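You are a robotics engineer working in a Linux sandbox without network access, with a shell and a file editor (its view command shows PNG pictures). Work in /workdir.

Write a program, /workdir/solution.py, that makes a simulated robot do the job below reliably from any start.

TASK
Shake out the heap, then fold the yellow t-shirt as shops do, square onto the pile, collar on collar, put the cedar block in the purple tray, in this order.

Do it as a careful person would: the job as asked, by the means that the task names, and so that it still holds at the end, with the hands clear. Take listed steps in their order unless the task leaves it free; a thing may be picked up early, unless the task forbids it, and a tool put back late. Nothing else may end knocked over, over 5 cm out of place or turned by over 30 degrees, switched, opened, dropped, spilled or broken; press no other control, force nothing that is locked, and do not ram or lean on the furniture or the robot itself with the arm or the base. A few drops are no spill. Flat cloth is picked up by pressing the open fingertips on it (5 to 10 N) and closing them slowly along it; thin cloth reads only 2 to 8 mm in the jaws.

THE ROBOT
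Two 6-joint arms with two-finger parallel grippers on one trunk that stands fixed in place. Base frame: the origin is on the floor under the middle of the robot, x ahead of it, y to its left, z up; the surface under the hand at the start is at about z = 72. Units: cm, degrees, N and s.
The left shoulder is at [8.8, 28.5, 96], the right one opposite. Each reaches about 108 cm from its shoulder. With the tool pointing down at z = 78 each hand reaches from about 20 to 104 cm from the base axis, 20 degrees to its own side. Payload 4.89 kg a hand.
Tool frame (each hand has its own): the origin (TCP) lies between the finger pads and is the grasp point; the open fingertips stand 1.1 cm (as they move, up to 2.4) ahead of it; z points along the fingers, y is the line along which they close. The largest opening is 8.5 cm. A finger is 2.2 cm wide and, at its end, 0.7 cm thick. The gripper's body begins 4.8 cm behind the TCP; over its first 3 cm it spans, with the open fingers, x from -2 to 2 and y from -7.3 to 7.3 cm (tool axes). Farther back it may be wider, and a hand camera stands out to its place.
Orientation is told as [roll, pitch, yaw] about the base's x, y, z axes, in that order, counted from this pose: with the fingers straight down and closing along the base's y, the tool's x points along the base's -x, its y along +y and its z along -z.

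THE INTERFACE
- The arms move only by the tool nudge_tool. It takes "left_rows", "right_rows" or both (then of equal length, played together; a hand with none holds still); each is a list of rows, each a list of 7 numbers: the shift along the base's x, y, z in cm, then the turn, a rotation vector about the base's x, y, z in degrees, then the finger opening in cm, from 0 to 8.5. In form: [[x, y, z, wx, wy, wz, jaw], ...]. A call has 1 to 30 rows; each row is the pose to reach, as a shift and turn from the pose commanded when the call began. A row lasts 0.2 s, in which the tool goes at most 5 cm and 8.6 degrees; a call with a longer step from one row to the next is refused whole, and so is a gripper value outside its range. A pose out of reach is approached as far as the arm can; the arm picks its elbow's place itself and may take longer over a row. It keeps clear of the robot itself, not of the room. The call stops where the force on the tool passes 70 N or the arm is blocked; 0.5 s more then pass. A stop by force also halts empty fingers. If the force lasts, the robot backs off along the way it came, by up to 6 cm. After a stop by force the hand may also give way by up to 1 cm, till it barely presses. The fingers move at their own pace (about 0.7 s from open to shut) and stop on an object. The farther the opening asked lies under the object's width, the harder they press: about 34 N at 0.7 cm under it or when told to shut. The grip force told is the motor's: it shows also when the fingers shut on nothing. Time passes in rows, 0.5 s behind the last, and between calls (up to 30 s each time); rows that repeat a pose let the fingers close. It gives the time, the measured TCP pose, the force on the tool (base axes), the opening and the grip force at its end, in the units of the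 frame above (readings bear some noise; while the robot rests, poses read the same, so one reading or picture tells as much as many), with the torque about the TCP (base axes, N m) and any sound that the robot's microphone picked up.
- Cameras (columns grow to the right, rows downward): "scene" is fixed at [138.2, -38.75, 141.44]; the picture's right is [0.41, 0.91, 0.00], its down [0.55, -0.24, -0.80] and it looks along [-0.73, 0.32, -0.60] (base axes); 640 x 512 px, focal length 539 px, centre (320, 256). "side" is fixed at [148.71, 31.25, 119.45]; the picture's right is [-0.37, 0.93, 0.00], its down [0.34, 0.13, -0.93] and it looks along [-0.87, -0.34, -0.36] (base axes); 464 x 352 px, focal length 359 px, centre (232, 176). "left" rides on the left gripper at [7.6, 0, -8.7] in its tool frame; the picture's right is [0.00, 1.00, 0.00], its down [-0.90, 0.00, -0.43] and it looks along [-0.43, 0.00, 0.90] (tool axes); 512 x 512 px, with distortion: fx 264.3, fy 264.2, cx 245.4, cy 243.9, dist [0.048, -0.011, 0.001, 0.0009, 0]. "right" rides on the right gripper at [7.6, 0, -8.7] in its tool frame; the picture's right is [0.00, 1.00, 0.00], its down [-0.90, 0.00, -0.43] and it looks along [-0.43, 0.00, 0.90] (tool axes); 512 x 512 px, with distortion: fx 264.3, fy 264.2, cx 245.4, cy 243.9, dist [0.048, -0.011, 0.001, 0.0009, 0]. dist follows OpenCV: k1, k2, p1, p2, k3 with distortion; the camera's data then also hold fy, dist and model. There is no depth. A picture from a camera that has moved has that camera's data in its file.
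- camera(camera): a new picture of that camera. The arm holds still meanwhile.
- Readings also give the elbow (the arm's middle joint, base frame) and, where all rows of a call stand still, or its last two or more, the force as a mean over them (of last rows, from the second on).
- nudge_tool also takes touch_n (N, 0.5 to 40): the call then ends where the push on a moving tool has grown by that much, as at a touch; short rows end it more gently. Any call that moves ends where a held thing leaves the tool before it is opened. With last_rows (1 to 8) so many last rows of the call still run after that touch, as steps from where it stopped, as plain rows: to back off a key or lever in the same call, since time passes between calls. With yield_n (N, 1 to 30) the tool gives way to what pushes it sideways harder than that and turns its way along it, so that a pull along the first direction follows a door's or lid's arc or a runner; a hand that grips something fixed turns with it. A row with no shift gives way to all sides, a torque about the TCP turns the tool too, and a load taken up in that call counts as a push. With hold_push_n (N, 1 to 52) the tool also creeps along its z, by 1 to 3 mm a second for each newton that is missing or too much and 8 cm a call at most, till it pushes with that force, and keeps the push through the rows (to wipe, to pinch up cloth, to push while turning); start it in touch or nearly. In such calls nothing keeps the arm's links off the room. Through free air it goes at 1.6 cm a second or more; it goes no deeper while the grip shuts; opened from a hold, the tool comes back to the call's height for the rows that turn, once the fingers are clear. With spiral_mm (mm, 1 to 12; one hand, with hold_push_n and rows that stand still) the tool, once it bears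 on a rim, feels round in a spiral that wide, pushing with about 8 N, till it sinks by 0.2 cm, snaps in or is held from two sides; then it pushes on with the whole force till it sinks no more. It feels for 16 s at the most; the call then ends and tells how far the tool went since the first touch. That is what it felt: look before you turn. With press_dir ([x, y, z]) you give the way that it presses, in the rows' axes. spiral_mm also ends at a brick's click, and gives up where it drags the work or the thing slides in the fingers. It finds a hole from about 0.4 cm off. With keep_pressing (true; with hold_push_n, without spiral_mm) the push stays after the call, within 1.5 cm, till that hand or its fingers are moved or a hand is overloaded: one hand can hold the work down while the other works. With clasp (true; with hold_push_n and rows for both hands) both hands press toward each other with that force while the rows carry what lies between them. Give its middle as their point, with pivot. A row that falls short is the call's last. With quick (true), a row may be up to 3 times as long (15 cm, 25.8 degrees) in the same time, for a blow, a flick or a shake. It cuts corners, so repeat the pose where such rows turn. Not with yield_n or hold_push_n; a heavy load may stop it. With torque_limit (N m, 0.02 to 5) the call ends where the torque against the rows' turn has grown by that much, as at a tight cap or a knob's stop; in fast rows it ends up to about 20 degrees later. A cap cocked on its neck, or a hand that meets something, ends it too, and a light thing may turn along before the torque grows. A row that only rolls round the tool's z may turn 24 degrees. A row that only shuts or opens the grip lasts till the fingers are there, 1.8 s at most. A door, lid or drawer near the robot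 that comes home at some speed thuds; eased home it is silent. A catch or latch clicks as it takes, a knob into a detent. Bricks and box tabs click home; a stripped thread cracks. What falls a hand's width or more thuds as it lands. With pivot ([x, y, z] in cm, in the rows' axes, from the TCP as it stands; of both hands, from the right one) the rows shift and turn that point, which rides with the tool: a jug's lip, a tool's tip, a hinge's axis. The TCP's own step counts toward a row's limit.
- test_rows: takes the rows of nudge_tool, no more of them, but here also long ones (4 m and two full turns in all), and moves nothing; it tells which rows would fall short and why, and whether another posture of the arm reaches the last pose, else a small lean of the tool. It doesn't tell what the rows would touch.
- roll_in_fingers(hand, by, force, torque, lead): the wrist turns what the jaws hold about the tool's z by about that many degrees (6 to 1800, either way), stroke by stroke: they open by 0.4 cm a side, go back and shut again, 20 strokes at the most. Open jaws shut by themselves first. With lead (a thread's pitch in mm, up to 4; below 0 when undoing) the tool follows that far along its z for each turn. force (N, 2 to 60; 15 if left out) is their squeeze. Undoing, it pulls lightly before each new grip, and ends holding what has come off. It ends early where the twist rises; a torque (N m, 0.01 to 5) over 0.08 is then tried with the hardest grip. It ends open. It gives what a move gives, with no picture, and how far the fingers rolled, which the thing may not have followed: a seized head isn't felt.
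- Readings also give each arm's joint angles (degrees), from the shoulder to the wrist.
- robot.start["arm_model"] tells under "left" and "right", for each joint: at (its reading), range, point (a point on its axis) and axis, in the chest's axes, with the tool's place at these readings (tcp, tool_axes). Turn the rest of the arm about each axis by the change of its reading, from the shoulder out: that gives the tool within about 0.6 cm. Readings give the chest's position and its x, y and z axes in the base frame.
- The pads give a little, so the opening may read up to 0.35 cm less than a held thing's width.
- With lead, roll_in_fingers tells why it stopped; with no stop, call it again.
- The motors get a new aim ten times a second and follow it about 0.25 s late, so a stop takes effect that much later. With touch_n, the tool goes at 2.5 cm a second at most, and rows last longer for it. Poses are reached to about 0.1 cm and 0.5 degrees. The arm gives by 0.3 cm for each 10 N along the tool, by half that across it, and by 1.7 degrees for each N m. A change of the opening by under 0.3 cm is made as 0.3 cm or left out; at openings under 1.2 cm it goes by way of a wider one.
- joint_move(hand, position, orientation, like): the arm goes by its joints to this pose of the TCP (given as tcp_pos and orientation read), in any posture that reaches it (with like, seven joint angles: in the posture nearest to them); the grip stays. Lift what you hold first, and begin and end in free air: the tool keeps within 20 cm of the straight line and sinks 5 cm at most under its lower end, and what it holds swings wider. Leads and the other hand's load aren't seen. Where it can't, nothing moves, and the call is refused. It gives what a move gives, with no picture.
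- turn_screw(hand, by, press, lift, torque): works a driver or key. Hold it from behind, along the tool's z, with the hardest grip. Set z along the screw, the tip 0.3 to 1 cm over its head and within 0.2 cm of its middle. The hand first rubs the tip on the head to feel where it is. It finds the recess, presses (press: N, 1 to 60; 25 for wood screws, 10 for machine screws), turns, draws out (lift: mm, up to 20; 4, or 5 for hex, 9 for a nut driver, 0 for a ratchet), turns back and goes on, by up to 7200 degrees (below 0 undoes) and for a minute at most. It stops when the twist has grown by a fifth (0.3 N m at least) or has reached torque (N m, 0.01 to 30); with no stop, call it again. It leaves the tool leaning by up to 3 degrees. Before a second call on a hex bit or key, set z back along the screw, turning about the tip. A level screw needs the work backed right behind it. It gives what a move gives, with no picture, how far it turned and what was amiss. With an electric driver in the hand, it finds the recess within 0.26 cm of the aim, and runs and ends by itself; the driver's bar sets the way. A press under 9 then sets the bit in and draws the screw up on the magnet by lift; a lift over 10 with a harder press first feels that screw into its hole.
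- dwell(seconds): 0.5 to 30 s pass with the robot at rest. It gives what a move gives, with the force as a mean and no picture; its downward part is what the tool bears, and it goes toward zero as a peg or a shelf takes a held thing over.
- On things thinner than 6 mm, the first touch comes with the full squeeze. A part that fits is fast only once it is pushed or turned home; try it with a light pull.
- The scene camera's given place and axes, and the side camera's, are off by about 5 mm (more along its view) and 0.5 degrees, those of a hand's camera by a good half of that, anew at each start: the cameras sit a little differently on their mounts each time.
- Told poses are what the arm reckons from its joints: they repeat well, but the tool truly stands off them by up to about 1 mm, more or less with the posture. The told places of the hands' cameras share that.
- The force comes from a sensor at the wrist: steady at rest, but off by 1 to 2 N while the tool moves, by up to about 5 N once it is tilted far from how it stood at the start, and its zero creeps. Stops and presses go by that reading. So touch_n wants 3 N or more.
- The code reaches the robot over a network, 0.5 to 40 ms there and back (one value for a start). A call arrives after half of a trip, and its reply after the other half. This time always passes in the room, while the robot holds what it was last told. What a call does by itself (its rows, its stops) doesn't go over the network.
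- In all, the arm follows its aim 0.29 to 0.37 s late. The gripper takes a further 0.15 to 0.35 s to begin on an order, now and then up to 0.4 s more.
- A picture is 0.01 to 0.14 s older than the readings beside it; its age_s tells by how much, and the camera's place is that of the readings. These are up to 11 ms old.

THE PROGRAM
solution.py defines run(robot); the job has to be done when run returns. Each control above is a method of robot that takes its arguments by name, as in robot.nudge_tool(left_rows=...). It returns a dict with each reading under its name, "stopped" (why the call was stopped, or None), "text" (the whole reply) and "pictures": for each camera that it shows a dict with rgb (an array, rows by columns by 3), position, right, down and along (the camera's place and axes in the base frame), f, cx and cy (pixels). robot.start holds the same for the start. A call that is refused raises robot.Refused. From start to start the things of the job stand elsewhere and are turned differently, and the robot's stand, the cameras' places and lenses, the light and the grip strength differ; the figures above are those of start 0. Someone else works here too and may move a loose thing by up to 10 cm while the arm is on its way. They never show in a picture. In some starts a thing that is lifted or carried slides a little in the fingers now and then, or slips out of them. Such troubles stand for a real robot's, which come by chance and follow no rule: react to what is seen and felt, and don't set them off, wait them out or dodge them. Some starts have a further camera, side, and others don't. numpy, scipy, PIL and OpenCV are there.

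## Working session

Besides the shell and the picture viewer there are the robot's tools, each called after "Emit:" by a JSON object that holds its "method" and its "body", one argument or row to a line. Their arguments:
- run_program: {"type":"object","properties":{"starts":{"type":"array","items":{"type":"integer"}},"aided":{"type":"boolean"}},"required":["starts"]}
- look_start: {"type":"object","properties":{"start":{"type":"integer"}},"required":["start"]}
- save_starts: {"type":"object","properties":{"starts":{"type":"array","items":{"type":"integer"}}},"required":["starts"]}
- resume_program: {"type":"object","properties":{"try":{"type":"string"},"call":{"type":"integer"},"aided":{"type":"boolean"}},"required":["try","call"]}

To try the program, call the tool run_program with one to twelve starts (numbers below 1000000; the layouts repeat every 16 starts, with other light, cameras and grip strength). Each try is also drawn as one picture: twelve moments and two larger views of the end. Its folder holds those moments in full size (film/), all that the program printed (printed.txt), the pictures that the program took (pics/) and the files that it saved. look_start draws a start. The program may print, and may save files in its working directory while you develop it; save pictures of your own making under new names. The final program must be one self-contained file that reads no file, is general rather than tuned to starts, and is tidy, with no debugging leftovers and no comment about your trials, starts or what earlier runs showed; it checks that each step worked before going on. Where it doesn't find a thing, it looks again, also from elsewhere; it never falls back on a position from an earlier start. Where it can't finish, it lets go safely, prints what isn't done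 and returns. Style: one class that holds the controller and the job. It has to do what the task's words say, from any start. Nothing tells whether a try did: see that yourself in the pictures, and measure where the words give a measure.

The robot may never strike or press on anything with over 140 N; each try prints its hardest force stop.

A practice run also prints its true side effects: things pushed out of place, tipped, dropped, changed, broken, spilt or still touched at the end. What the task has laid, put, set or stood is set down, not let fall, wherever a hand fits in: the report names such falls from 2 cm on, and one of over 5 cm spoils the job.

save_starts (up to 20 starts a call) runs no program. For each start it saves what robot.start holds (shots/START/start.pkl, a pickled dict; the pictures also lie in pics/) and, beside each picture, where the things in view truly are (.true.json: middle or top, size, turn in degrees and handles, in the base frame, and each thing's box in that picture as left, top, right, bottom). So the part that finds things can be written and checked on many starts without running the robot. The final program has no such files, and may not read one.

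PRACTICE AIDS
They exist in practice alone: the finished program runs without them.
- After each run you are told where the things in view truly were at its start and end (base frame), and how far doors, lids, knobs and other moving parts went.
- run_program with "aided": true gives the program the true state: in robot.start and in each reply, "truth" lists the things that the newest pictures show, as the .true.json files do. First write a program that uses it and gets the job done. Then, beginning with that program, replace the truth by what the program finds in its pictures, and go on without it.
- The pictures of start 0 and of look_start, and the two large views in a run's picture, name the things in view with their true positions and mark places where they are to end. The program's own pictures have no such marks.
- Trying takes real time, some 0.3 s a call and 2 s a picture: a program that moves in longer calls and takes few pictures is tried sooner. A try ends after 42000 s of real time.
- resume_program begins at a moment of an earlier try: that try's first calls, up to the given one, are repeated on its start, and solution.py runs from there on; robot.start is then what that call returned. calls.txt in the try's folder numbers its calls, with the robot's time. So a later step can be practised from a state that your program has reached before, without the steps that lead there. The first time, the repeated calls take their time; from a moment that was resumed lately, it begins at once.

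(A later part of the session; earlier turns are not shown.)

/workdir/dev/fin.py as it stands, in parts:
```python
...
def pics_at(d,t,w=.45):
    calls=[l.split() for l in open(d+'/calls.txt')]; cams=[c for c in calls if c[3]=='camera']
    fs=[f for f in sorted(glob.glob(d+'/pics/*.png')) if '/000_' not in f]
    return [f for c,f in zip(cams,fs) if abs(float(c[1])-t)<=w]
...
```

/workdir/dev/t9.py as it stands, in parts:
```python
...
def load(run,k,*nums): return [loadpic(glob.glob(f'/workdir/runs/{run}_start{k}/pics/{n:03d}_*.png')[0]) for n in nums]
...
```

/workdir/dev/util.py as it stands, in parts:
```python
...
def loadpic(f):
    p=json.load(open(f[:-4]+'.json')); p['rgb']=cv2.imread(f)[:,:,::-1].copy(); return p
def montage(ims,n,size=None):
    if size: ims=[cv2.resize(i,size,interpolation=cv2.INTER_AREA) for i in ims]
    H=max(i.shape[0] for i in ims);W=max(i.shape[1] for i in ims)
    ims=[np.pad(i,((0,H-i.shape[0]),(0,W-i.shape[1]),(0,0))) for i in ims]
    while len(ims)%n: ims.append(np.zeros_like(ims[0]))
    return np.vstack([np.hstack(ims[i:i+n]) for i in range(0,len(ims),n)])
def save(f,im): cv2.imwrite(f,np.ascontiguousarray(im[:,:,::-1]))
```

```bash
cd /workdir && sed -n 780,1110p dev/main.py
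```

```text
            self.move(ways, step=3.0)
            self.show('folded')  # dev
            self.peek()  # dev
        self.release(jaw=2.5)
        return held

    # ---- the job

    def on_pile(self):
        """Whether some of the shirt was last seen over the pile."""
        return np.any(np.all(np.abs(local(self.pile, GRID[self.shirt])) < self.size / 2 - 1.0, axis=1))

    def lies_flat(self, frame):
        """The shirt's fitted frame, and how far its outline is from that of a flat shirt (cm)."""
        frame = self.fit(FLAT, frame)
        ring = local(frame, outline(self.shirt))
        body = ring[(ring[:, 0] < 20.0) | (np.abs(ring[:, 1]) < 11.0)]
        astray = max(abs(cv2.pointPolygonTest(FLAT.astype(np.float32), tuple(p), True)) for p in body.tolist())
        tucked = sample(depth_in(~self.shirt), placed(frame, resampled(FLAT, 0.5))).max()
        length = ring[:, 0].max() - np.median(ring[ring[:, 0] < ring[:, 0].min() + 6.0, 0])
        self.note('flat', frame, astray, tucked, length)  # dev
        return frame, max(astray, 0.85 * tucked, LENGTH - length)

    def shake_out(self):
        """Gets the shirt flat and face down, its hem the way that the pile's collar points. Gives its frame.

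        A heap is first hung up by two ends. Once the hem shows, the shirt is hung up by that and laid crosswise,
        which may turn it over, and then lengthwise with the same face up, which leaves the shoulders smooth.
        """
        wanted = AHEAD * np.sign(direction(self.pile[2])[0])
        spot, drawn, rumpled = GRID[self.shirt].mean(0), None, 0
        for attempt in range(ROUNDS):
            place = self.free_spot((46, 52), (65, 0))
            self.note('place', place, 'wanted', wanted)  # dev
            if self.on_pile() or np.linalg.norm(spot - place) > 22.0:
                (self.lift_off if self.on_pile() else self.fetch)(place)
                spot, drawn = place, None
            pictures = self.see_shirt(spot)
            spot = GRID[self.shirt].mean(0)
            if self.on_pile() or np.linalg.norm(spot - place) > 22.0:
                continue
            frame, ends = self.hem()
            flat = False
            if frame is not None:
                frame, error = self.lies_flat(frame)
                flat = error < 2.0 + 0.07 * attempt
            rumpled = 0 if flat else rumpled + 1
            if frame is None or rumpled > 2:
                if frame is not None:
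                    ends = self.sleeve_ends(frame)
                else:
                    ends = self.far_ends() if drawn is None else self.trailing_ends(drawn)
                spot, drawn = self.lay_out(ends, None, [(1.0, place, wanted, False), (0.0, place, -wanted, False)], 36.0)
                rumpled = 0
                continue
            front = flat and self.shows_front(pictures, frame, 0.4)
            if flat and not front and direction(frame[2]) @ wanted < -0.97:
                return frame
            options = [(6.5, place, wanted, False)] if flat and not front else []
            for way in (across(AHEAD), -across(AHEAD)):
                crosswise = self.free_spot((38, 52), (58, 0) - 6.0 * way)
                options += [(-3.0 * (flip != front) - 0.1 * crosswise @ way, crosswise, way, flip)
                            for flip in (False, True)]
            spot, drawn = self.lay_out(ends, -direction(frame[2]), options, LENGTH)
        raise Setback("the shirt would not lie flat")

    def edge_at(self, frame, along, side):
        """How far out the shirt's edge lies on one side, at some distance from the hem."""
        points = local(frame, GRID[self.shirt])
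        return np.max(side * points[np.abs(points[:, 0] - along) < 0.8, 1], initial=0.0)

    def fold_sides(self, frame):
        """Folds both sides in with their sleeves, to the pile's width. Gives the strip's frame."""
        half, model = self.size[1] / 2 - 0.6, resampled(FLAT, 0.4)
        for side in (1.0, -1.0):
            model[:, 1] = side * np.minimum(side * model[:, 1], half)
            for _ in range(3):
                ring = local(frame, outline(self.shirt)) * (1.0, side)
                cuff = ring[np.argmax(ring @ (0.6, 1.0))]
                out, takes = side * across(direction(frame[2])), []
                for along, slack, thick in ((ring[ring[:, 1] > half, 0].min() + 2.4, -0.6, 0.2),
                                            (cuff[0] - 0.8, 0.5, 0.3)):
                    far = self.edge_at(frame, along, side) - 2.5
                    spot, goal = placed(frame, [(along, side * far), (along, side * (2 * half - far + slack))])
                    takes.append((spot, thick, goal))
                    self.note('take', along, far)  # dev
                held = self.turn_over(takes, out, 1.2)
                self.see_shirt(placed(frame, (LENGTH / 2, 0.0)), 0.7)
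                if held:
                    break
            frame = self.fit(model, frame)
            edges = np.array([self.edge_at(frame, along, side) for along in np.arange(2.5, LENGTH - 4.0, 1.5)])
            self.note('side', frame, edges)  # dev
            if np.abs(edges - half).max() > 1.6:
                raise Setback("a side did not fold straight")
        return frame

    def end_at(self, frame, beside, end):
        """How far along the shirt's edge lies at one end, at some distance from its middle line."""
        points = local(frame, GRID[self.shirt])
        along = points[np.abs(points[:, 1] - beside) < 0.6, 0]
        if not len(along):
            raise Setback("the shirt has moved")
        return end * np.max(end * along)

    def fold_hem(self, frame):
        """Folds the hem up to the shoulders."""
        for _ in range(3):
            top = local(frame, GRID[self.shirt])[:, 0].max()
            takes = []
            for side in (1, -1):
                beside = side * (self.edge_at(frame, 3.0, side) - 1.6)
                spot = (self.end_at(frame, beside, -1) + 2.3, beside)
                goal = (top - 3.8, side * (self.edge_at(frame, top - 6.0, side) - 1.6))
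                takes.append((placed(frame, spot), 0.4, placed(frame, goal)))
            held = self.turn_over(takes, -direction(frame[2]), 2.0, 0.6)
            self.see_shirt(placed(frame, (0.7 * LENGTH, 0.0)), 1.5)
            if held:
                return
        raise Setback("the hem did not stay in the fingers")

    def package(self, toward):
        """The folded shirt's frame, headed near some direction, its length and width, and how far it bulges."""
        middle, axis, _, _ = rectangle(self.shirt)
        frame = np.append(middle, nearest(heading(axis), heading(toward), 90.0))
        points = local(frame, GRID[self.shirt])
        inner = points[np.abs(points[:, 0]) < 0.33 * np.ptp(points[:, 0])]
        frame[2] += np.degrees(np.arctan(np.polyfit(inner[:, 0], inner[:, 1], 1)[0]))
        points = local(frame, GRID[self.shirt])
        low, high = points.min(0), points.max(0)
        frame[:2] = placed(frame, (low + high) / 2)
        return frame, high - low, 1 - len(points) * CELL ** 2 / np.prod(high - low)

    def way_to_pile(self, frame, spots, grips, length, lean):
        """The hands' poses that hang the folded shirt up, set its collar on the pile's and draw the fold down.

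        The hand from the far side sets the collar down short, or lets go early, where its reach ends.
        """
        far, normal = "right" if self.pile[1] > 0 else "left", direction(frame[2])
        hang, turn = length / 2 + spots[far][0], nearest(self.pile[2] - frame[2], 0.0)
        short, touch = np.zeros(2), placed(self.pile, (length / 2 - 1.1, spots[far][1]))
        while self.spare(far, self.turned(far, grips[far], normal, touch + short, PILE + hang + 2.0)) < 0.3:
            short += 0.2 * (-AHEAD if short[0] > -0.6 else unit(BASE[far][:2] - touch))
        self.note('short', short, 'spots', spots['left'], spots['right'])  # dev
        ways = {}
        for hand, spot in spots.items():
            spot = spot + (0.0, 0.3 * np.sign(spot[1]))
            first = placed(self.pile, (length / 2 - 1.1, spot[1])) + short
            last = placed(self.pile, (-spot[0] - 1.0, spot[1])) + short / 2
            stops = [(placed(frame, spot - (back, 0.0)), height, 0.0, over)
                     for back, height, over in ((2.5, 7.0, 0.2), (10.0, 18.0, 0.4), (13.0, PILE + hang + 3.0, 0.5))]
            stops += [((stops[-1][0] + first) / 2, PILE + hang + 3.0, turn / 2, 0.5)]
            stops += [(first, PILE + hang + 2.0, turn, 0.5)]
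            stops += [(first + f * (last - first), PILE + 1.6 + (1 - f) * (hang - 3.0), turn, 0.5 + f / 2)
                      for f in np.linspace(0.0, 1.0, 13)]
            ways[hand] = [self.turned(hand, grips[hand], normal, *stop, lean) for stop in stops]
        for k, p in enumerate(ways[far]):
            if k > 6 and self.spare(far, p) < 0.3:
                ways[far][k] = shifted(ways[far][k - 1], up=0.2, jaw=2.5)
        self.note('open', [int(p[JAW]) for p in ways[far][5:]])  # dev
        return ways

    def carry_to_pile(self):
        """Takes the folded shirt by its fold and lays it on the pile, front up. Tells whether it did."""
        frame, size, hollow = self.package(direction(self.pile[2]))
        self.note('package', frame, size, hollow)  # dev
        if np.abs(size - self.size).max() > 2.3 or hollow > 0.16:
            raise Setback("the folded shirt is not the pile's size")
        sides = {hand: SIDE[hand] * np.sign(direction(frame[2])[0]) for hand in HANDS}
        beside = {hand: side * (self.edge_at(frame, size[0] / 2 - 4.0, side) - 1.8) for hand, side in sides.items()}
        spots = {hand: np.array([min(self.end_at(frame, at, 1) for at in beside.values()) - 2.9, beside[hand]])
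                 for hand in HANDS}
        grips = {hand: self.pinching(hand, placed(frame, spot), direction(frame[2]), 0.8, 5.0)
                 for hand, spot in spots.items()}
        plans = [self.easiest(grips, self.way_to_pile(frame, spots, grips, size[0], lean)) for lean in (35, 20, 5)]
        self.note('margin', np.array([plan[0] for plan in plans]))  # dev
        _, grips, ways = max(plans, key=lambda plan: min(plan[0], 2.0))
        if self.pinch(grips, 9.0):
            self.move({hand: way[:3] for hand, way in ways.items()}, step=3.0)
            self.show('hung')  # dev
            self.peek()  # dev
            if self.holding(HANDS):
                self.move({hand: way[3:5] for hand, way in ways.items()}, step=3.0)
                self.show('over')  # dev
                self.peek()  # dev
                self.move({hand: way[5:] for hand, way in ways.items()}, step=2.2)
                self.show('laid')  # dev
                self.peek()  # dev
                self.release(jaw=2.5)
                return True
            self.move({hand: way[1::-1] + [shifted(grips[hand][0], up=1.0, jaw=0.0)] for hand, way in ways.items()})
        self.release(jaw=2.5)
        self.see_shirt(frame[:2], 1.5)
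        return False

    def check_pile(self):
        """Makes sure that the shirt lies on the pile with its size and edges, and shows its collar."""
        hand = "left" if self.pile[1] > 0 else "right"
        pictures = self.look_closely(hand, self.pile[:2], 46.0)
        found = regions(self.coloured(pictures, PILE + 1.2)["yellow"], 120.0)
        if not found:
            raise Setback("the shirt is not on the pile")
        self.shirt = found[0]
        self.snap(pictures, PILE + 1.2, self.pile[:2])  # dev
        self.peek()  # dev
        frame, size, hollow = self.package(direction(self.pile[2]))
        ring = local(self.pile, outline(self.shirt))
        edges = np.array([ring.max(0), -ring.min(0)]) - self.size / 2
        self.note('on pile', local(self.pile, frame[:2]), nearest(frame[2] - self.pile[2], 0.0), size, hollow, edges)  # dev
        if max(np.abs(edges).max(), np.abs(size - self.size).max()) > 2.4 or abs(nearest(frame[2] - self.pile[2], 0.0)) > 7.0:
            raise Setback("the shirt does not lie square on the pile")
        if hollow > 0.16 or not self.shows_front(pictures, np.append(placed(frame, (size[0] / 2 - LENGTH, 0.0)), frame[2]),
                                                 PILE + 1.6):
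            raise Setback("the shirt on the pile is not neat")

    def fold_shirt(self):
        """Takes the shirt from wherever it lies to the top of the pile."""
        self.piled = False
        self.survey()
        if self.size is None:
            self.measure_pile()
        frame = self.fold_sides(self.shake_out())
        self.note('SIDES', frame)  # dev
        self.fold_hem(frame)
        self.note('HEM')  # dev
        self.measure_pile()
        if not any(self.carry_to_pile() for _ in range(3)):
            raise Setback("the folded shirt did not stay in the fingers")
        self.piled = True
        self.check_pile()

    def find(self, finder, spot, height, distance):
        """The middle and long axis of a small thing, from close above; None if it isn't near the spot."""
        hand = min(HANDS, key=lambda hand: np.linalg.norm(spot - BASE[hand][:2]))
        pictures = self.look_closely(hand, spot, distance)
        masks = self.coloured(pictures, height)
        self.snap(pictures, height, spot)  # dev
        for mask in finder(masks):
            middle, axis, length, width = rectangle(mask)
            self.note('found', middle, heading(axis), length, width)  # dev
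            if np.linalg.norm(middle - spot) < 16.0 and masks["seen"][depth_in(~mask) < 0.8].all():
                return middle, axis
        return None

    def block_pose(self, hand, spot, axis, height, jaw):
        """The pose with the jaws along an axis."""
        return self.reaching(hand, pose(spot, height, nearest(heading(axis) - 90, 0.0, 180.0), jaw=jaw))

    def lower(self, hand, goal):
        """Goes down until the hand or what it holds touches. Gives how far above the goal that was."""
        self.play(self.rows({hand: goal}, step=0.5), touch_n=4.0)
        return self.aim[hand][2] - goal[2]

    def move_block(self, hand, block, goal, floor):
        """Takes the block by its ends, carries it low and sets it down. Each place is a middle and a long axis."""
        self.travel({hand: self.block_pose(hand, *block, 3.2, 8.0), OTHER[hand]: self.rest(OTHER[hand])}, 12.0)
        if self.lower(hand, self.block_pose(hand, *block, 0.4, 8.0)) < 0.6:
            self.move({hand: shifted(self.aim[hand], jaw=3.8)})
            self.show('gripped')  # dev
            if abs(self.width(hand) - 4.7) < 0.6:
                spot, axis = goal
                entry = spot - 20.0 * axis * np.sign(axis[1] * spot[1])
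                stops = [(*block, 1.6), (entry, axis, 1.6), ((3 * entry + spot) / 4, axis, 4.6), (spot, axis, 4.6)]
                stops = stops if floor else [stops[0], (spot, axis, 1.6)]
                self.move({hand: [self.block_pose(hand, *stop, 3.8) for stop in stops]}, step=3.5)
                self.show('carried')  # dev
                if self.lower(hand, self.block_pose(hand, spot, axis, floor - 0.2, 3.8)) > 1.6 and floor:
                    self.move({hand: [self.block_pose(hand, *stop, 3.8) for stop in stops[:0:-1]]}, step=3.5)
                    self.lower(hand, self.block_pose(hand, entry, axis, -0.2, 3.8))
                    self.block = entry
                self.show('set')  # dev
        self.move({hand: shifted(self.aim[hand], jaw=max(6.5, self.aim[hand][JAW]))})
        self.move({hand: self.reaching(hand, shifted(self.aim[hand], up=9.0))})

    def stow_block(self):
        """Puts the block in the tray, by way of the table's middle if one arm doesn't reach both."""
        for _ in range(8):
            tray = self.tray is not None and self.find(self.trays, self.tray, 1.8, 40.0)
            block = self.block is not None and self.find(self.blocks, self.block, 1.1, 34.0)
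            if not tray or not block:
                self.survey()
                continue
            self.tray, self.block = tray[0], block[0]
            if np.all(np.abs(local(np.append(tray[0], heading(tray[1])), block[0])) < (5.5, 2.0)):
                return
            hand = "left" if tray[0][1] > 0 else "right"
            if block[0][1] * SIDE[hand] > -15.0:
                self.block = tray[0]
                self.move_block(hand, block, tray, 0.6)
            else:
                self.block = self.free_spot((24, 24), (62, 0))
                self.move_block(OTHER[hand], block, (self.block, across(AHEAD)), 0.0)
        raise Setback("the block would not go in the tray")

    def let_go(self):
        """Sets down whatever the hands hold and takes them clear."""
        held = [hand for hand in HANDS if self.width(hand) > self.aim[hand][JAW] + 0.1]
        for hand in HANDS:
            if hand in held:
                self.lower(hand, self.reaching(hand, shifted(self.aim[hand], up=TABLE + 0.5 - self.aim[hand][2])))
        if held:
            self.release(held, 6.5)
        self.travel({hand: self.rest(hand) for hand in HANDS})

    def attempt(self, step):
        """Does a step, anew after a setback. Tells whether it worked."""
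        for setbacks in range(ATTEMPTS):
            try:
                if setbacks:
                    self.let_go()
                step()
                return True
            except (Setback, self.robot.Refused) as setback:
                print("Setback:", setback)
                self.note('SETBACK', setback)  # dev
        return False

    def run(self):
        """Does the steps in their order. The block is put away only once the shirt is on the pile."""
        folded = self.attempt(self.fold_shirt)
        stowed = (folded or self.piled) and self.attempt(self.stow_block)
        clear = self.attempt(self.let_go)
        for done, name in ((folded, "folding the shirt neatly onto the pile"), (stowed, "putting the block in the tray"),
                           (clear, "taking the hands clear")):
            if not done:
                print("Not done:", name)


def run(robot):
    ShirtFolder(robot).run()
```

```bash
cd /workdir && cat dev/dev.py dev/r5.py dev/build.sh dev/ed.py; echo ------; cat dev/t5.py; echo -----; cat dev/t7.py; ls dev
```

```text
import time
T0 = time.time()
np.set_printoptions(precision=1, suppress=True, linewidth=200)
def _note(self, *a):
    with open('log.txt', 'a') as f:
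        print(f'[{time.time()-T0:5.0f} {self.state["clock"]:5.1f}]', *[np.round(x, 1).tolist() if isinstance(x, np.ndarray) else round(float(x), 2) if isinstance(x, (float, np.floating)) else x for x in a], file=f)
def _show(self, tag):
    self.note(' ', tag, *[x for h in HANDS for x in ('|', str(self.measured(h, self.aim[h])[:6]).replace('  ',' ').replace('  ',' '), 'F', self.force(h), 'T', (np.array(self.state[h+'_wrist_torque'])*100).round()[:2], 'w', self.width(h), 'j', round(self.state[h+'_joint angles'][6]), round(self.twist(h,self.aim[h])))])
def _odd(self):
    odd = [l for l in self.state['text'].split('\n') if not l.startswith(('clock', 'left_', 'right_', 'chest', 'left joints', 'right joints')) and 'as was asked' not in l and not l.startswith('stops so far')]
    if odd: self.note('    !', ' / '.join(odd)[:240])
def _snap(self, pictures, height, mid=None):
    self.n = getattr(self, 'n', 0) + 1
    rgb, w = self.redrawn(pictures[0], height)
    for p in pictures[1:]:
        r2, w2 = self.redrawn(p, height); rgb = np.where((w2 > w)[..., None], r2, rgb); w = np.maximum(w, w2)
    im = np.clip(rgb - 4, 0, 255).astype(np.uint8); im[w == 0] //= 2
    edge = ndimage.binary_dilation(self.shirt, iterations=2) & ~ndimage.binary_dilation(self.shirt); im[edge] = (0, 0, 255)
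    c = cells(GRID[self.shirt].mean(0) if mid is None else mid).astype(int); im = np.pad(im, ((120, 120), (120, 120), (0, 0)))
    im = np.ascontiguousarray(im[c[0]:c[0] + 240, c[1]:c[1] + 240][::-1, ::-1, ::-1])
    cv2.putText(im, f'{self.n} t{self.state["clock"]:.0f}', (2, 12), 0, .4, (255, 0, 0), 1)
    cv2.imwrite(f'snap_{self.n:02d}.png', im); self.note('snap', self.n, GRID[self.shirt].mean(0), int(self.shirt.sum() * CELL ** 2))
def _peek(self):
    self.robot.camera(camera='side' if 'side' in self.robot.start['pictures'] and self.robot.start['pictures']['side']['position'][0] > 100 else 'scene')
ShirtFolder.note, ShirtFolder.show, ShirtFolder.odd, ShirtFolder.snap, ShirtFolder.peek = _note, _show, _odd, _snap, _peek
ShirtFolder.doubt = lambda self, why: self.note('DOUBT', why)
def run(robot):
    import traceback, os
    b = ShirtFolder(robot); n = int(os.getcwd().split('start')[-1])
    def once(name, after=True, skip=0):
        real, left = getattr(b, name), [skip]
        def wrapped(*a, **k):
            left[0] -= 1
            if left[0] != -1: return real(*a, **k)
            if after: real(*a, **k)
            raise Setback('injected at ' + name)
        setattr(b, name, wrapped)
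    fault = {1: ('check_pile',), 2: ('fold_hem',), 3: ('shake', True, 1)}.get(n // 1600)
    if fault: once(*fault); b.note('FAULT', fault)
    try: b.run()
    except Exception: b.note(traceback.format_exc())
    b.note('END')
cd /workdir; cat dev/main.py dev/dev.py dev/$1.py > solution.py; python -m py_compile solution.py && rm -rf __pycache__; python -m pyflakes solution.py 2>/dev/null
import re
class Ed:
    def __init__(s,f='main.py'): s.f=f; s.s=open(f).read()
    def rep(s,a,b,n=1):
        assert s.s.count(a)>=1,a
        assert n!=1 or s.s.count(a)==1,(a,s.s.count(a))
        s.s=s.s.replace(a,b)
    def func(s,name,new):
        m=re.search(r'^    (@staticmethod\n    )?def %s\(.*?(?=^    (@staticmethod|def |# ----)|^\ndef |\Z)'%name,s.s,re.S|re.M)
        assert m,name
        s.s=s.s[:m.start()]+(new.strip('\n')+'\n\n' if new else '')+s.s[m.end():]
    def save(s): open(s.f,'w').write(s.s)
------
from mock import *
for k in map(int,sys.argv[1:]):
    print(k); r,b=make(k); ShirtFolder.note=lambda s,*a:print('     ',*a) if a[0] in('plans','margin','short','open') and V else None
    V=len(sys.argv)<5
    L=b.free_spot((46, 52), (65, 0)); wanted = AHEAD * np.sign(direction(b.pile[2])[0]); print(L,b.pile)
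    b.fetch(L); r.report('fetch'); b.look(L); r.report('look')
    b.shirt=poly((*L,100),[(-19,0),(0,-10),(19,0),(0,10)]); t=time.process_time()
    _,d=b.lay_out(b.far_ends(),None,[(1,L,wanted,False),(0,L,-wanted,False)],36.); r.report(f'sleeves {d}'); b.look(L)
    def opt(front):
        o=[]
        for way in (across(AHEAD), -across(AHEAD)):
            c = b.free_spot((38, 52), (58, 0) - 6.0 * way); o += [(-3.0 * (flip != front) - 0.1 * c @ way, c, way, flip) for flip in (False, True)]
        return o
    for dd in (d,-d):
        b.look(L); b.shirt=poly((*(L-dd*10),heading(dd)),FLAT*(.6,1)); f,ends=b.hem()
        S,s=b.lay_out(ends,-direction(f[2]),opt(False),LENGTH); r.report(f'side {S} {s}')
        for front in (False,True):
            b.look(S); b.shirt=poly((*(S+s*19.4),heading(-s)),FLAT); f,ends=b.hem()
            P,e=b.lay_out(ends,-direction(f[2]),opt(front)+[(6.5,L,wanted,False)]*(not front),LENGTH); r.report(f'  final {front} {P} {e}')
            if e[0]==0:
                b.look(P); b.shirt=poly((*(P+e*19.4),heading(-e)),FLAT); f,ends=b.hem()
                P,e=b.lay_out(ends,-direction(f[2]),opt(False)+[(6.5,L,wanted,False)],LENGTH); r.report(f'    then {P} {e}')
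    f=np.append(L+wanted*21.4,heading(-wanted)); b.look(L); b.shirt=poly(f,FLAT); r.report('look')
    A=resampled(FLAT,.3); A[:,1]=np.minimum(A[:,1],9.3); B=A.copy(); B[:,1]=np.maximum(B[:,1],-9.3); C=B.copy(); C[:,0]=np.maximum(C[:,0],20.4)
    q=[poly(f,A),poly(f,B),poly(f,C)]
    def see(spot,h): r.report('fold'); b.look(spot); b.shirt=q.pop(0)
    b.see_shirt=see
    f=b.fold_sides(f); b.fold_hem(f); b.carry_to_pile(); r.report('carry')
    print(time.process_time()-t)
-----
from mock import *
from layouts import truth
for k in map(int,sys.argv[1:]):
    print(k); r,b=make(k); r.floor=0
    st={'b':b.block.copy()}
    def find(finder,spot,h,d):
        hand = min(HANDS, key=lambda hand: np.linalg.norm(spot - BASE[hand][:2])); b.look_closely(hand,spot,d); return (spot,direction(70 if finder==b.blocks else 91))
    b.find=find; b.width=lambda h:4.7; b.lower=lambda h,g:(b.move({h:g}),0)[1]
    b.stow_block(); r.report('block')
base.py
build.sh
core.py
crop.py
dev.py
e1.py
e2.py
e3.py
e4.py
e5.py
e6.py
e7.py
e8.py
e9.py
ed.py
fin.py
layouts.py
m0.png
m1.png
m2.png
m3.png
main.py
main_011.py
main_012.py
main_013.py
main_014.py
mock.py
o.png
r1.py
r2.py
r4.py
r5.py
show.py
snaps.py
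t1.py
t10.py
t11.py
t12.py
t2.py
t3.py
t4.py
t5.py
t6.py
t7.py
t8.py
t9.py
util.py
```

```bash
cd /workdir && cat dev/mock.py; cat dev/layouts.py; cat dev/fin.py; ls runs | tail -30; cat runs/015_start46/log.txt | tail -120
```

```text
import sys,time,pickle; sys.path.insert(0,'/workdir/dev')
from main import *
import main
np.set_printoptions(precision=1,suppress=True,linewidth=200)
class Mock:
    class Refused(Exception): pass
    def __init__(s,k):
        s.start=pickle.load(open(f'/workdir/shots/{k}/start.pkl','rb')); s.st=dict(s.start); s.st['stopped']=None; s.st['text']=''
        s.P={h:np.array(s.st[h+'_tcp_pos'],float) for h in HANDS}; s.R={h:Rotation.from_euler('xyz',s.st[h+'_orientation'],degrees=True) for h in HANDS}
        s.J={h:8.5 for h in HANDS}; s.worst=[99,99,0]; s.floor=72.2; s.check=True
    def nudge_tool(s,quick=False,touch_n=None,**k):
        n=len(next(iter(k.values()))); assert n<=30
        if touch_n: n=min(n,2)
        P0=dict(s.P); R0=dict(s.R)
        for i in range(n):
            for h in HANDS:
                if h+'_rows' in k:
                    r=np.array(k[h+'_rows'][i]); p=P0[h]+r[:3]; R=Rotation.from_rotvec(r[3:6],degrees=True)*R0[h]; f=3 if quick else 1
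                    assert np.linalg.norm(p-s.P[h])<=5*f and np.degrees((R*s.R[h].inv()).magnitude())<=8.6*f,('step',h,i,p-s.P[h])
                    s.P[h],s.R[h],s.J[h]=p,R,r[6]
                s.st[h+'_tcp_pos']=s.P[h].tolist(); s.st[h+'_orientation']=s.R[h].as_euler('xyz',degrees=True).tolist()
            s.b.state=s.st
            s.q={h:s.b.measured(h,shifted(getattr(s,'q',s.b.aim)[h],jaw=s.J[h])) for h in HANDS}
            if s.check:
                s.worst=[min(s.worst[0],s.b.gap(s.q)),min(s.worst[1],*[s.b.spare(h,s.q[h]) for h in HANDS]),max(s.worst[2],*[abs(s.b.twist(h,s.q[h])) for h in HANDS])]
        for h in HANDS:
            s.st[h+'_contact_force']=[0,0,max(0,33*(s.floor-s.q[h][2]))]; s.st[h+'_grip_width']=max(s.J[h],.4)
        s.st['clock']+=n*.2+.5; s.st['stopped']='touch' if touch_n else None
        return dict(s.st)
    def report(s,tag):
        print(f'   {tag:12s} t{s.st["clock"]:5.1f} gap {s.worst[0]:5.1f} spare {s.worst[1]:5.1f} twist {s.worst[2]:4.0f}', '  <<<<' if s.worst[0]<0 or s.worst[1]<0 or s.worst[2]>173 else ''); s.worst=[99,99,0]
def poly(frame,pts):
    m=np.zeros(GRID.shape[:2],np.uint8); cv2.fillPoly(m,[np.round(cells(placed(np.array(frame,float),pts)).T[:,::-1]).astype(np.int32)],1); return m>0

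for n in ("note","show","odd","snap","peek"): setattr(ShirtFolder,n,lambda s,*a:None)
def make(k):
    from util import loadpic,glob
    r=Mock(k); b=ShirtFolder(r); r.b=b
    fs=[f for f in sorted(glob.glob(f'/workdir/runs/010_start{k}/pics/*.png')) if '000_' not in f]; pics=[loadpic(f) for f in fs]
    q=[pics[0:2],pics[2:4],[pics[7]],[pics[6]]]
    b.pictures=lambda hands=HANDS:q.pop(0) if q else None
    b.survey(); b.measure_pile(); r.report('survey')
    return r,b
import json,glob,numpy as np
def truth(s):
    out={}
    for f in glob.glob(f'/workdir/shots/{s}/pics/*.true.json'):
        for o in json.load(open(f))['things']: out[o['name']]=o
    return out
import sys,re; sys.path.insert(0,'/workdir/dev')
from util import *
# fin.py run tag [starts]: the pictures taken at log lines (by clock) -> rows
def pics_at(d,t,w=.45):
    calls=[l.split() for l in open(d+'/calls.txt')]; cams=[c for c in calls if c[3]=='camera']
    fs=[f for f in sorted(glob.glob(d+'/pics/*.png')) if '/000_' not in f]
    return [f for c,f in zip(cams,fs) if abs(float(c[1])-t)<=w]
def times(d,tag): return [float(re.match(r'\[ *\d+ +([\d.]+)\]',l).group(1)) for l in open(d+'/log.txt') if re.match(r'\[ *\d+ +[\d.]+\] +'+tag,l)]
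def crop(f,size):
    p=loadpic(f); im=p['rgb']; c=im.astype(float)+4
    m=((c[...,2]/c[...,1]<.5)&(c[...,1]/c[...,0]>.62)&(c[...,0]>80)).astype(np.uint8); m=cv2.morphologyEx(m,cv2.MORPH_OPEN,np.ones((5,5)))
    n,l,st,ce=cv2.connectedComponentsWithStats(m)
    if n<2: u,h=np.array(im.shape[1::-1])/2,200
    else: k=1+np.argmax(st[1:,4]); u=st[k,:2]+st[k,2:4]/2; h=max(max(st[k,2:4])*.72,40)
    s=size/2/h; M=np.array([[s,0,size/2-s*u[0]],[0,s,size/2-s*u[1]]]); o=cv2.warpAffine(im,M,(size,size),flags=cv2.INTER_CUBIC)
    cv2.putText(o,f.split('start')[-1].replace('/pics','').replace('.png',''),(4,14),0,.45,(0,255,0),1); return o
if __name__=='__main__':
    run,size,cols=sys.argv[1],int(sys.argv[2]),int(sys.argv[3]); tags=sys.argv[4].split(','); ims=[]
    for d in ([f'runs/{run}_start{s}' for s in sys.argv[5:]] or sorted(glob.glob(f'runs/{run}_start*'),key=lambda d:int(d.split('start')[1]))):
        for tag in tags:
            name,i,j=(tag.split(':')+['-1','0'])[:3] if tag.count(':')==0 else tag.split(':')
            try: ims.append(crop(pics_at(d,times(d,name)[int(i)])[int(j)],size))
            except Exception as e: ims.append(np.zeros((size,size,3),np.uint8))
    save('dev/o.png',montage(ims,cols))
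013_start22
013_start25
013_start26
013_start27
013_start29
013_start30
014_start32
014_start34
014_start35
014_start37
014_start41
014_start43
014_start50
014_start53
014_start57
014_start66
014_start69
014_start73
015_start105
015_start1602
015_start1610
015_start3205
015_start39
015_start40
015_start44
015_start46
015_start47
015_start4804
015_start51
015_start89
[ 1570 184.2]     ! right hand out of reach, approached as far as the arm can: row 1 (row 1: the arm would meet the other arm; short by 3.7 cm and 0.0 degrees)
[ 1582 186.7]   down | [ 58.7 -24.9 72.2 2.3 0. -2.9] F [0.1, -0.2, 3.7] T [9.0, -3.0] w 4.05 j 46 46 | [ 91.9 -19.7 72.1 2.6 0.1 -1.7] F [-1.0, -0.2, 3.1] T [5.0, -11.0] w 4.05 j 3 -3
[ 1616 189.2]   pinched | [ 58.8 -23.1 72.2 2.2 -0. -2.4] F [-0.9, -1.4, 6.2] T [5.0, -3.0] w 0.32 j 45 45 | [ 92.1 -18. 72.1 2.6 -0. -1.6] F [-1.2, -2.2, 6.6] T [15.0, -4.0] w 0.2 j 4 -4
[ 1631 190.2]     ! left hand out of reach, approached as far as the arm can: row 2 (row 2: the arm would meet the other arm; short by 1.7 cm and 3.0 degrees)
[ 1670 192.8]   folded | [58. -7.4 73.2 2.3 -0.8 34.8] F [0.9, -0.2, 2.4] T [29.0, 12.0] w 0.32 j 28 28 | [ 91.5 -8.6 73.2 2.1 -11.4 24.9] F [-0.3, -1.0, -0.5] T [13.0, -6.0] w 0.2 j 18 -18
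[ 1690 197.7] snap 8 [72.0, -1.8] 1122
[ 1690 197.7] side [93.3, -5.0, -178.2] [9.0, 9.2, 9.4, 9.3, 9.5, 9.5, 9.7, 9.6, 9.8, 9.8, 9.8, 9.7, 9.7, 9.6, 9.6, 9.5, 9.5, 9.2, 9.1, 9.3, 9.3, 9.0, 8.9, 8.9, 8.8]
[ 1690 197.7] take 2.19 13.8
[ 1690 197.7] take 34.81 17.84
[ 1690 197.7] plans [2.6, -1.4]
[ 1706 202.5]   down | [90.6 10.7 72.1 1.8 0. 1.8] F [-1.0, 0.4, 5.2] T [-5.0, -2.0] w 4.0 j 13 13 | [57.9 13.8 72.1 1.7 -0.3 2.2] F [-0.7, 0.3, 4.2] T [-4.0, -13.0] w 4.05 j 36 -36
[ 1742 204.9]   pinched | [90.6 9. 72.1 1.8 -0.1 1.7] F [0.6, 1.2, 6.2] T [-6.0, -4.0] w 0.41 j 14 14 | [57.9 12.1 72.1 1.8 -0.3 2.4] F [0.2, 1.2, 5.6] T [-1.0, -6.0] w 0.36 j 35 -35
[ 1781 208.1]   folded | [ 90.9 -1.3 73.2 1.9 -17.4 -14.8] F [-1.1, -0.9, 0.8] T [7.0, -9.0] w 0.41 j 25 25 | [ 58.4 -5.3 73.2 1.7 1.1 -35.1] F [-0.9, 0.3, 1.6] T [-17.0, -13.0] w 0.36 j 8 -8
[ 1801 213.1] snap 9 [72.5, -5.8] 782
[ 1801 213.1] side [93.1, -5.0, -177.9] [8.7, 9.0, 9.0, 9.1, 9.1, 9.2, 9.2, 9.3, 9.3, 9.3, 9.2, 9.3, 9.1, 9.1, 9.1, 9.0, 9.0, 8.8, 8.9, 9.0, 9.0, 8.8, 8.9, 8.9, 9.0]
[ 1801 213.1] SIDES [93.1, -5.0, -177.9]
[ 1801 213.1] plans [-15.5, 0.8]
[ 1811 217.7]   down | [ 93.3 3. 72.5 -65.8 -3.1 13.6] F [0.3, -0.6, 4.4] T [7.0, 13.0] w 4.05 j -53 -53 | [ 94.1 -13.1 72.2 70. 0.6 -8.1] F [-0.7, -0.3, 2.6] T [6.0, -5.0] w 4.0 j -62 62
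[ 1832 220.1]   pinched | [ 91.7 2.4 72.5 -65.7 -3. 13.6] F [1.2, -0.1, 6.3] T [-1.0, 6.0] w 0.28 j -52 -52 | [ 92.5 -12.4 72.3 69.9 0.5 -8.3] F [0.7, -0.9, 6.0] T [4.0, -5.0] w 0.24 j -62 62
[ 1870 224.7]   folded | [ 53.5 0.9 74. -109.5 -33.1 11.1] F [-0.7, -0.2, 1.7] T [8.0, 5.0] w 0.28 j -80 -80 | [ 53.9 -13.5 74. 113.7 -31.6 -14.1] F [-0.8, 1.0, 0.0] T [-13.0, -7.0] w 0.2 j -98 98
[ 1888 230.8] snap 10 [62.4, -6.1] 401
[ 1888 230.8] HEM
[ 1891 233.9] pile [77.8, 35.4, 1.5] [23.3, 19.4]
[ 1891 233.9] package [61.9, -6.1, 2.0] [23.0, 19.0] 0.08
[ 1891 233.9] short [0.0, 0.0] spots [7.8, 7.6] [7.8, -7.7]
[ 1891 233.9] open [0, 0, 0, 0, 0, 0, 0, 0, 0, 0, 0, 0, 0]
[ 1891 233.9] short [0.0, 0.0] spots [7.8, 7.6] [7.8, -7.7]
[ 1891 233.9] open [0, 0, 0, 0, 0, 0, 0, 0, 0, 0, 0, 0, 0]
[ 1891 233.9] short [0.0, 0.0] spots [7.8, 7.6] [7.8, -7.7]
[ 1891 233.9] open [0, 0, 0, 0, 0, 0, 0, 0, 0, 0, 0, 0, 0]
[ 1891 233.9] margin [4.6, 4.6, 4.6]
[ 1907 239.2]   down | [ 71.9 1.7 72.5 -87.9 5.7 -0.2] F [-0.2, -0.1, 5.6] T [3.0, 14.0] w 5.04 j -67 -67 | [ 72.4 -13.4 72.5 91.9 5.9 0.1] F [0.2, 0.0, 4.7] T [9.0, 7.0] w 5.08 j -80 80
[ 1940 241.8]   pinched | [ 69.9 1.6 72.8 -87.8 5.1 -0. ] F [2.0, 0.9, 11.8] T [0.0, -1.0] w 0.71 j -66 -67 | [ 70.3 -13.4 72.6 91.9 5.4 -0.1] F [2.0, 0.8, 10.6] T [22.0, -3.0] w 0.76 j -79 79
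[ 1971 244.8]   hung | [ 56.4 1.4 99. -87.7 -0.1 -0.1] F [-0.1, -1.4, -0.4] T [-6.0, 1.0] w 0.6 j -61 -61 | [ 56.9 -14.2 98.9 91.8 0.4 -0.3] F [-0.3, 1.3, 0.2] T [6.0, -2.0] w 0.71 j -77 77
[ 2012 249.0]   over | [ 88.1 43.4 98.1 -88.3 -0.2 -0. ] F [-0.6, -4.0, 0.8] T [-10.0, -2.0] w 0.64 j -99 -99 | [ 88.3 27.8 97.9 91.2 -37.3 -31.6] F [-1.1, 5.3, -1.1] T [-18.0, -11.0] w 0.71 j -57 57
[ 2077 254.7]   laid | [ 68.9 42.9 78.4 -88.4 -35.1 -1.1] F [-0.3, -2.3, 2.3] T [8.0, 3.0] w 0.52 j -103 -103 | [ 69.3 27.2 78.3 91.3 -34.7 -1.1] F [-0.8, 2.1, 0.2] T [-6.0, -15.0] w 0.71 j -51 51
[ 2104 261.9] snap 11 [77.8, 34.9] 418
[ 2105 261.9] on pile [0.1, -0.6] -2.26 [23.0, 19.5] 0.07 [[-0.0, -0.5], [-0.3, 0.8]]
[ 2105 261.9] front [44.599998474121094]
[ 2107 263.6] snap 12 [77.8, 34.9] 418
[ 2107 263.6] found [61.1, 34.9] 90.0 15.25 7.25
[ 2109 265.5] snap 13 [77.8, 34.9] 418
[ 2109 265.5] found [63.4, -34.0] 90.0 5.0 3.75
[ 2114 270.5]   gripped | [ 42. 41.9 102. 0.1 0.3 -0.1] F [0.0, -0.4, 0.3] T [7.0, 1.0] w 4.05 j -22 -22 | [ 63.4 -34. 72.4 -0.2 -0.2 -0.1] F [-0.3, 0.0, 0.6] T [1.0, -2.0] w 4.8 j -5 5
[ 2118 273.3]   carried | [ 42. 41.9 102. 0.1 0.3 -0.1] F [0.0, 0.0, 0.0] T [0.0, 1.0] w 4.05 j -22 -22 | [62. 0. 73.6 -0.2 -0.2 -0.1] F [-0.6, -0.3, -0.4] T [7.0, -9.0] w 4.8 j 26 -26
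[ 2120 274.8]   set | [ 42. 41.9 102. 0.1 0.3 -0.1] F [0.1, 0.0, -0.2] T [1.0, 3.0] w 4.05 j -22 -22 | [62.1 0. 72.4 -0.2 -0.2 -0.1] F [-0.3, -0.3, 0.8] T [7.0, -3.0] w 4.8 j 26 -26
[ 2125 280.5] snap 14 [77.8, 34.9] 418
[ 2125 280.5] found [61.1, 34.9] 90.0 15.25 7.25
[ 2128 283.6] snap 15 [77.8, 34.9] 418
[ 2128 283.6] found [62.2, 0.0] 90.0 5.0 3.5
[ 2133 289.5]   gripped | [62.3 -0.1 72.5 0.2 0.3 0.1] F [-0.2, -0.1, 0.0] T [0.0, -2.0] w 4.8 j 26 26 | [ 41.9 -42. 102. -0.1 -0. -0.2] F [-0.2, 0.2, -0.2] T [-2.0, -3.0] w 4.2 j -22 22
[ 2137 292.6]     ! stopped in row 13 (left hand): the held thing left the tool; the commanded pose is now the measured one
[ 2137 292.6] SETBACK an arm was held up: stopped in row 13 (left hand): the held thing left the tool; the commanded pose is now the measured one
[ 2154 312.2] snap 16 [77.8, 34.9] 418
[ 2154 312.2] found [61.1, 34.9] 90.0 15.25 7.25
[ 2155 313.3] snap 17 [77.8, 34.9] 418
[ 2155 313.3] found [61.7, 24.1] -75.96 6.12 3.15
[ 2164 320.5] snap 18 [77.8, 34.9] 418
[ 2164 320.5] found [61.1, 34.8] 90.0 15.5 7.25
[ 2166 321.6] snap 19 [77.8, 34.9] 418
[ 2166 321.6] found [61.7, 24.0] -75.96 5.88 3.15
[ 2172 328.2] snap 20 [77.8, 34.9] 418
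[ 2172 328.2] found [61.1, 34.9] 90.0 15.25 7.25
[ 2174 329.4] snap 21 [77.8, 34.9] 418
[ 2174 329.4] found [61.7, 24.0] -75.96 6.18 3.15
[ 2181 335.8] snap 22 [77.8, 34.9] 418
[ 2181 335.8] found [61.1, 34.9] 90.0 15.25 7.25
[ 2182 337.0] snap 23 [77.8, 34.9] 418
[ 2182 337.0] found [61.7, 24.0] -74.74 5.9 3.2
[ 2188 343.4] snap 24 [77.8, 34.9] 418
[ 2188 343.4] found [61.1, 34.9] 90.0 15.25 7.25
[ 2190 344.5] snap 25 [77.8, 34.9] 418
[ 2190 344.5] found [61.7, 24.0] -75.96 5.88 3.15
[ 2196 351.0] snap 26 [77.8, 34.9] 418
[ 2196 351.0] found [61.1, 34.9] 90.0 15.25 7.25
[ 2198 352.2] snap 27 [77.8, 34.9] 418
[ 2198 352.2] found [61.7, 23.9] -74.74 5.96 3.14
[ 2204 358.7] snap 28 [77.8, 34.9] 418
[ 2204 358.7] found [61.1, 34.8] 90.0 15.5 7.25
[ 2205 359.8] snap 29 [77.8, 34.9] 418
[ 2205 359.8] found [61.7, 24.0] -75.96 5.88 3.15
[ 2212 366.9] snap 30 [77.8, 34.9] 418
[ 2212 366.9] found [61.1, 34.8] 90.0 15.5 7.25
[ 2214 368.1] snap 31 [77.8, 34.9] 418
[ 2214 368.1] found [61.7, 24.0] -75.96 5.88 3.15
[ 2218 373.0] SETBACK the block would not go in the tray
[ 2222 376.8] snap 32 [77.8, 34.9] 418
[ 2222 376.8] found [61.1, 34.9] 90.0 15.25 7.25
[ 2224 378.0] snap 33 [77.8, 34.9] 418
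[ 2224 378.0] found [61.7, 24.1] -75.96 6.12 3.15
[ 2231 385.2] snap 34 [77.8, 34.9] 418
[ 2231 385.2] found [61.1, 34.9] 90.0 15.25 7.25
[ 2232 386.4] snap 35 [77.8, 34.9] 418
[ 2232 386.4] found [61.7, 24.0] -75.96 5.88 3.15
[ 2240 393.8] snap 36 [77.8, 34.9] 418
[ 2240 393.8] found [61.1, 34.8] 90.0 15.5 7.25
[ 2241 395.0] snap 37 [77.8, 34.9] 418
[ 2241 395.0] found [61.8, 24.0] -74.05 5.91 3.12
[ 2248 401.5] snap 38 [77.8, 34.9] 418
[ 2248 401.5] found [61.1, 34.9] 90.0 15.25 7.25
[ 2249 402.7] snap 39 [77.8, 34.9] 418
[ 2249 402.7] found [61.8, 24.0] -74.05 5.98 3.12
[ 2256 409.2] snap 40 [77.8, 34.9] 418
[ 2256 409.2] found [61.1, 34.9] 90.0 15.25 7.25
[ 2258 410.4] snap 41 [77.8, 34.9] 418
[ 2258 410.4] found [61.8, 24.0] -74.05 5.98 3.12
[ 2265 418.5] snap 42 [77.8, 34.9] 418
[ 2265 418.5] found [61.1, 34.9] 90.0 15.25 7.25
[ 2267 419.8] snap 43 [77.8, 34.9] 418
[ 2267 419.8] found [61.7, 24.0] -75.96 5.88 3.15
[ 2274 426.3] snap 44 [77.8, 34.9] 418
[ 2274 426.3] found [61.1, 34.9] 90.0 15.25 7.25
[ 2275 427.6] snap 45 [77.8, 34.9] 418
[ 2275 427.6] found [61.7, 24.0] -75.96 5.88 3.15
[ 2282 434.2] snap 46 [77.8, 34.9] 418
[ 2282 434.2] found [61.1, 34.8] 90.0 15.5 7.25
[ 2284 435.4] snap 47 [77.8, 34.9] 418
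[ 2284 435.4] found [61.7, 23.9] -75.96 5.94 3.15
[ 2288 440.2] SETBACK the block would not go in the tray
[ 2289 442.5] END
```

```bash
cd /workdir && ls runs/015_start46/pics | tail -45 | head -20; python - <<'E'
import sys; sys.path.insert(0,'dev')
from fin import *
d='runs/015_start46'
fs=pics_at(d,313.3)+pics_at(d,312.2)+pics_at(d,265.5)+pics_at(d,283.6)
print(fs)
ims=[cv2.resize(loadpic(f)['rgb'],(640,640)) for f in fs]
save('dev/o.png',montage(ims,2))
E
cat dev/util.py; python - <<'E'
import json,glob
for k in (14,0):
  for f in sorted(glob.glob(f'/workdir/shots/{k}/pics/*scene.true.json')):
    print(json.dumps(json.load(open(f)))[:1800])
E
```

```text
221_left.png
228_left.json
228_left.png
230_left.json
230_left.png
236_left.json
236_left.png
238_left.json
238_left.png
244_left.json
244_left.png
246_left.json
246_left.png
254_left.json
254_left.png
256_left.json
256_left.png
262_left.json
262_left.png
264_left.json
['runs/015_start46/pics/187_left.png', 'runs/015_start46/pics/185_left.png', 'runs/015_start46/pics/161_right.png', 'runs/015_start46/pics/174_left.png']
import pickle,cv2,numpy as np,json,glob,os
def project(p,P):
    d=np.asarray(P,float)-np.asarray(p['position'])
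    z=d@np.asarray(p['along']); x=d@np.asarray(p['right'])/z; y=d@np.asarray(p['down'])/z
    if 'dist' in p:
        k1,k2,p1,p2,k3=p['dist']; r=x*x+y*y; g=1+k1*r+k2*r*r+k3*r**3
        x,y=x*g+2*p1*x*y+p2*(r+2*x*x), y*g+p1*(r+2*y*y)+2*p2*x*y
        z=np.where(r>2.5,-1,z)
    u=x*p['f']+p['cx']; v=y*p.get('fy',p['f'])+p['cy']
    return np.stack([np.where(z>0,u,-1),np.where(z>0,v,-1)],-1)
def ortho(p,z=72,x0=20,x1=135,y0=-80,y1=90,res=0.25):
    xs=np.arange(x1,x0,-res); ys=np.arange(y1,y0,-res)
    X,Y=np.meshgrid(xs,ys,indexing='ij')
    uv=project(p,np.stack([X,Y,np.full_like(X,z)],-1)).astype(np.float32)
    return cv2.remap(p['rgb'],uv[...,0],uv[...,1],cv2.INTER_CUBIC)
def grid(im,x1,y1,res,step=10):
    im=im.copy();H,W=im.shape[:2]
    for x in range(0,200,step):
        r=int((x1-x)/res)
        if 0<=r<H: cv2.line(im,(0,r),(8,r),(0,255,0),1); cv2.putText(im,str(x),(10,r+4),0,.35,(0,255,0),1)
    for y in range(-200,200,step):
        c=int((y1-y)/res)
        if 0<=c<W: cv2.line(im,(c,0),(c,8),(0,255,0),1); cv2.putText(im,str(y),(c-8,20),0,.35,(0,255,0),1)
    return im
def loadpic(f):
    p=json.load(open(f[:-4]+'.json')); p['rgb']=cv2.imread(f)[:,:,::-1].copy(); return p
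def montage(ims,n,size=None):
    if size: ims=[cv2.resize(i,size,interpolation=cv2.INTER_AREA) for i in ims]
    H=max(i.shape[0] for i in ims);W=max(i.shape[1] for i in ims)
    ims=[np.pad(i,((0,H-i.shape[0]),(0,W-i.shape[1]),(0,0))) for i in ims]
    while len(ims)%n: ims.append(np.zeros_like(ims[0]))
    return np.vstack([np.hstack(ims[i:i+n]) for i in range(0,len(ims),n)])
def save(f,im): cv2.imwrite(f,np.ascontiguousarray(im[:,:,::-1]))
{"time_s": 0.0, "things": [{"name": "yellow t-shirt", "centre": [92.4, -41.1, 75.2], "corners": [[104.0, -36.1, 72.8], [96.5, -31.1, 72.2], [82.6, -48.5, 72.3], [87.6, -51.4, 72.4]], "top_z": 83.1, "own_corners": [[93.0, -49.0, 72.1], [92.0, -41.8, 72.1], [102.1, -35.9, 72.1], [84.8, -46.8, 72.1]], "lies_open": 0.21, "neck": [94.4, -32.7, 72.5], "box": [22, 191, 119, 264]}, {"name": "cedar block", "centre": [63.2, -34.1, 73.1], "size": [4.8, 3.2, 2.2], "yaw": -94.0, "tilt": 0, "foot_top_z": [72.0, 74.2], "box": [202, 210, 220, 228]}, {"name": "purple tray", "top": [60.7, 35.0, 72.6], "size": [13.6, 6.0], "yaw": -90.0}, {"name": "order board", "centre": [73.5, 35.0, 73.5], "size": [23.0, 34.0, 3.0], "yaw": -90.0, "tilt": 0, "foot_top_z": [72.0, 75.0], "box": [150, 370, 443, 512]}, {"name": "folded red t-shirt", "centre": [77.8, 35.5, 75.7], "size": [18.9, 22.9, 2.1], "yaw": -89.0, "tilt": 0, "foot_top_z": [74.7, 76.7], "box": [171, 393, 363, 512]}, {"name": "folded blue t-shirt", "centre": [77.3, 34.9, 73.6], "size": [18.9, 22.9, 2.1], "yaw": -91.0, "tilt": 0, "foot_top_z": [72.6, 74.7], "box": [307, 483, 363, 512]}, {"name": "pump motor", "centre": [60.2, 16.8, 58.5], "size": [15.2, 8.8, 10.5], "yaw": -90.0, "tilt": 0, "foot_top_z": [53.3, 63.8]}]}
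{"time_s": 0.0, "things": [{"name": "yellow t-shirt", "centre": [60.6, 37.8, 75.2], "corners": [[50.9, 29.5, 72.8], [59.5, 27.0, 72.2], [67.7, 47.7, 72.3], [62.2, 49.0, 72.4]], "top_z": 83.1, "own_corners": [[57.6, 45.2, 72.1], [60.7, 38.6, 72.1], [52.8, 30.0, 72.1], [66.1, 45.5, 72.1]], "lies_open": 0.2, "neck": [61.1, 29.1, 72.5], "box": [430, 190, 539, 254]}, {"name": "cedar block", "centre": [82.2, 29.1, 73.1], "size": [4.8, 3.2, 2.2], "yaw": 70.0, "tilt": 0, "foot_top_z": [72.0, 74.2], "box": [502, 287, 533, 306]}, {"name": "purple tray", "top": [84.3, -40.0, 72.6], "size": [13.6, 6.0], "yaw": 90.0}, {"name": "folded red t-shirt", "centre": [67.2, -40.5, 75.7], "size": [18.9, 22.9, 2.1], "yaw": 91.0, "tilt": 0, "foot_top_z": [74.7, 76.7], "box": [72, 292, 200, 401]}, {"name": "folded blue t-shirt", "centre": [67.7, -39.9, 73.6], "size": [18.9, 22.9, 2.1], "yaw": 89.0, "tilt": 0, "foot_top_z": [72.6, 74.7], "box": [94, 302, 204, 411]}]}
```

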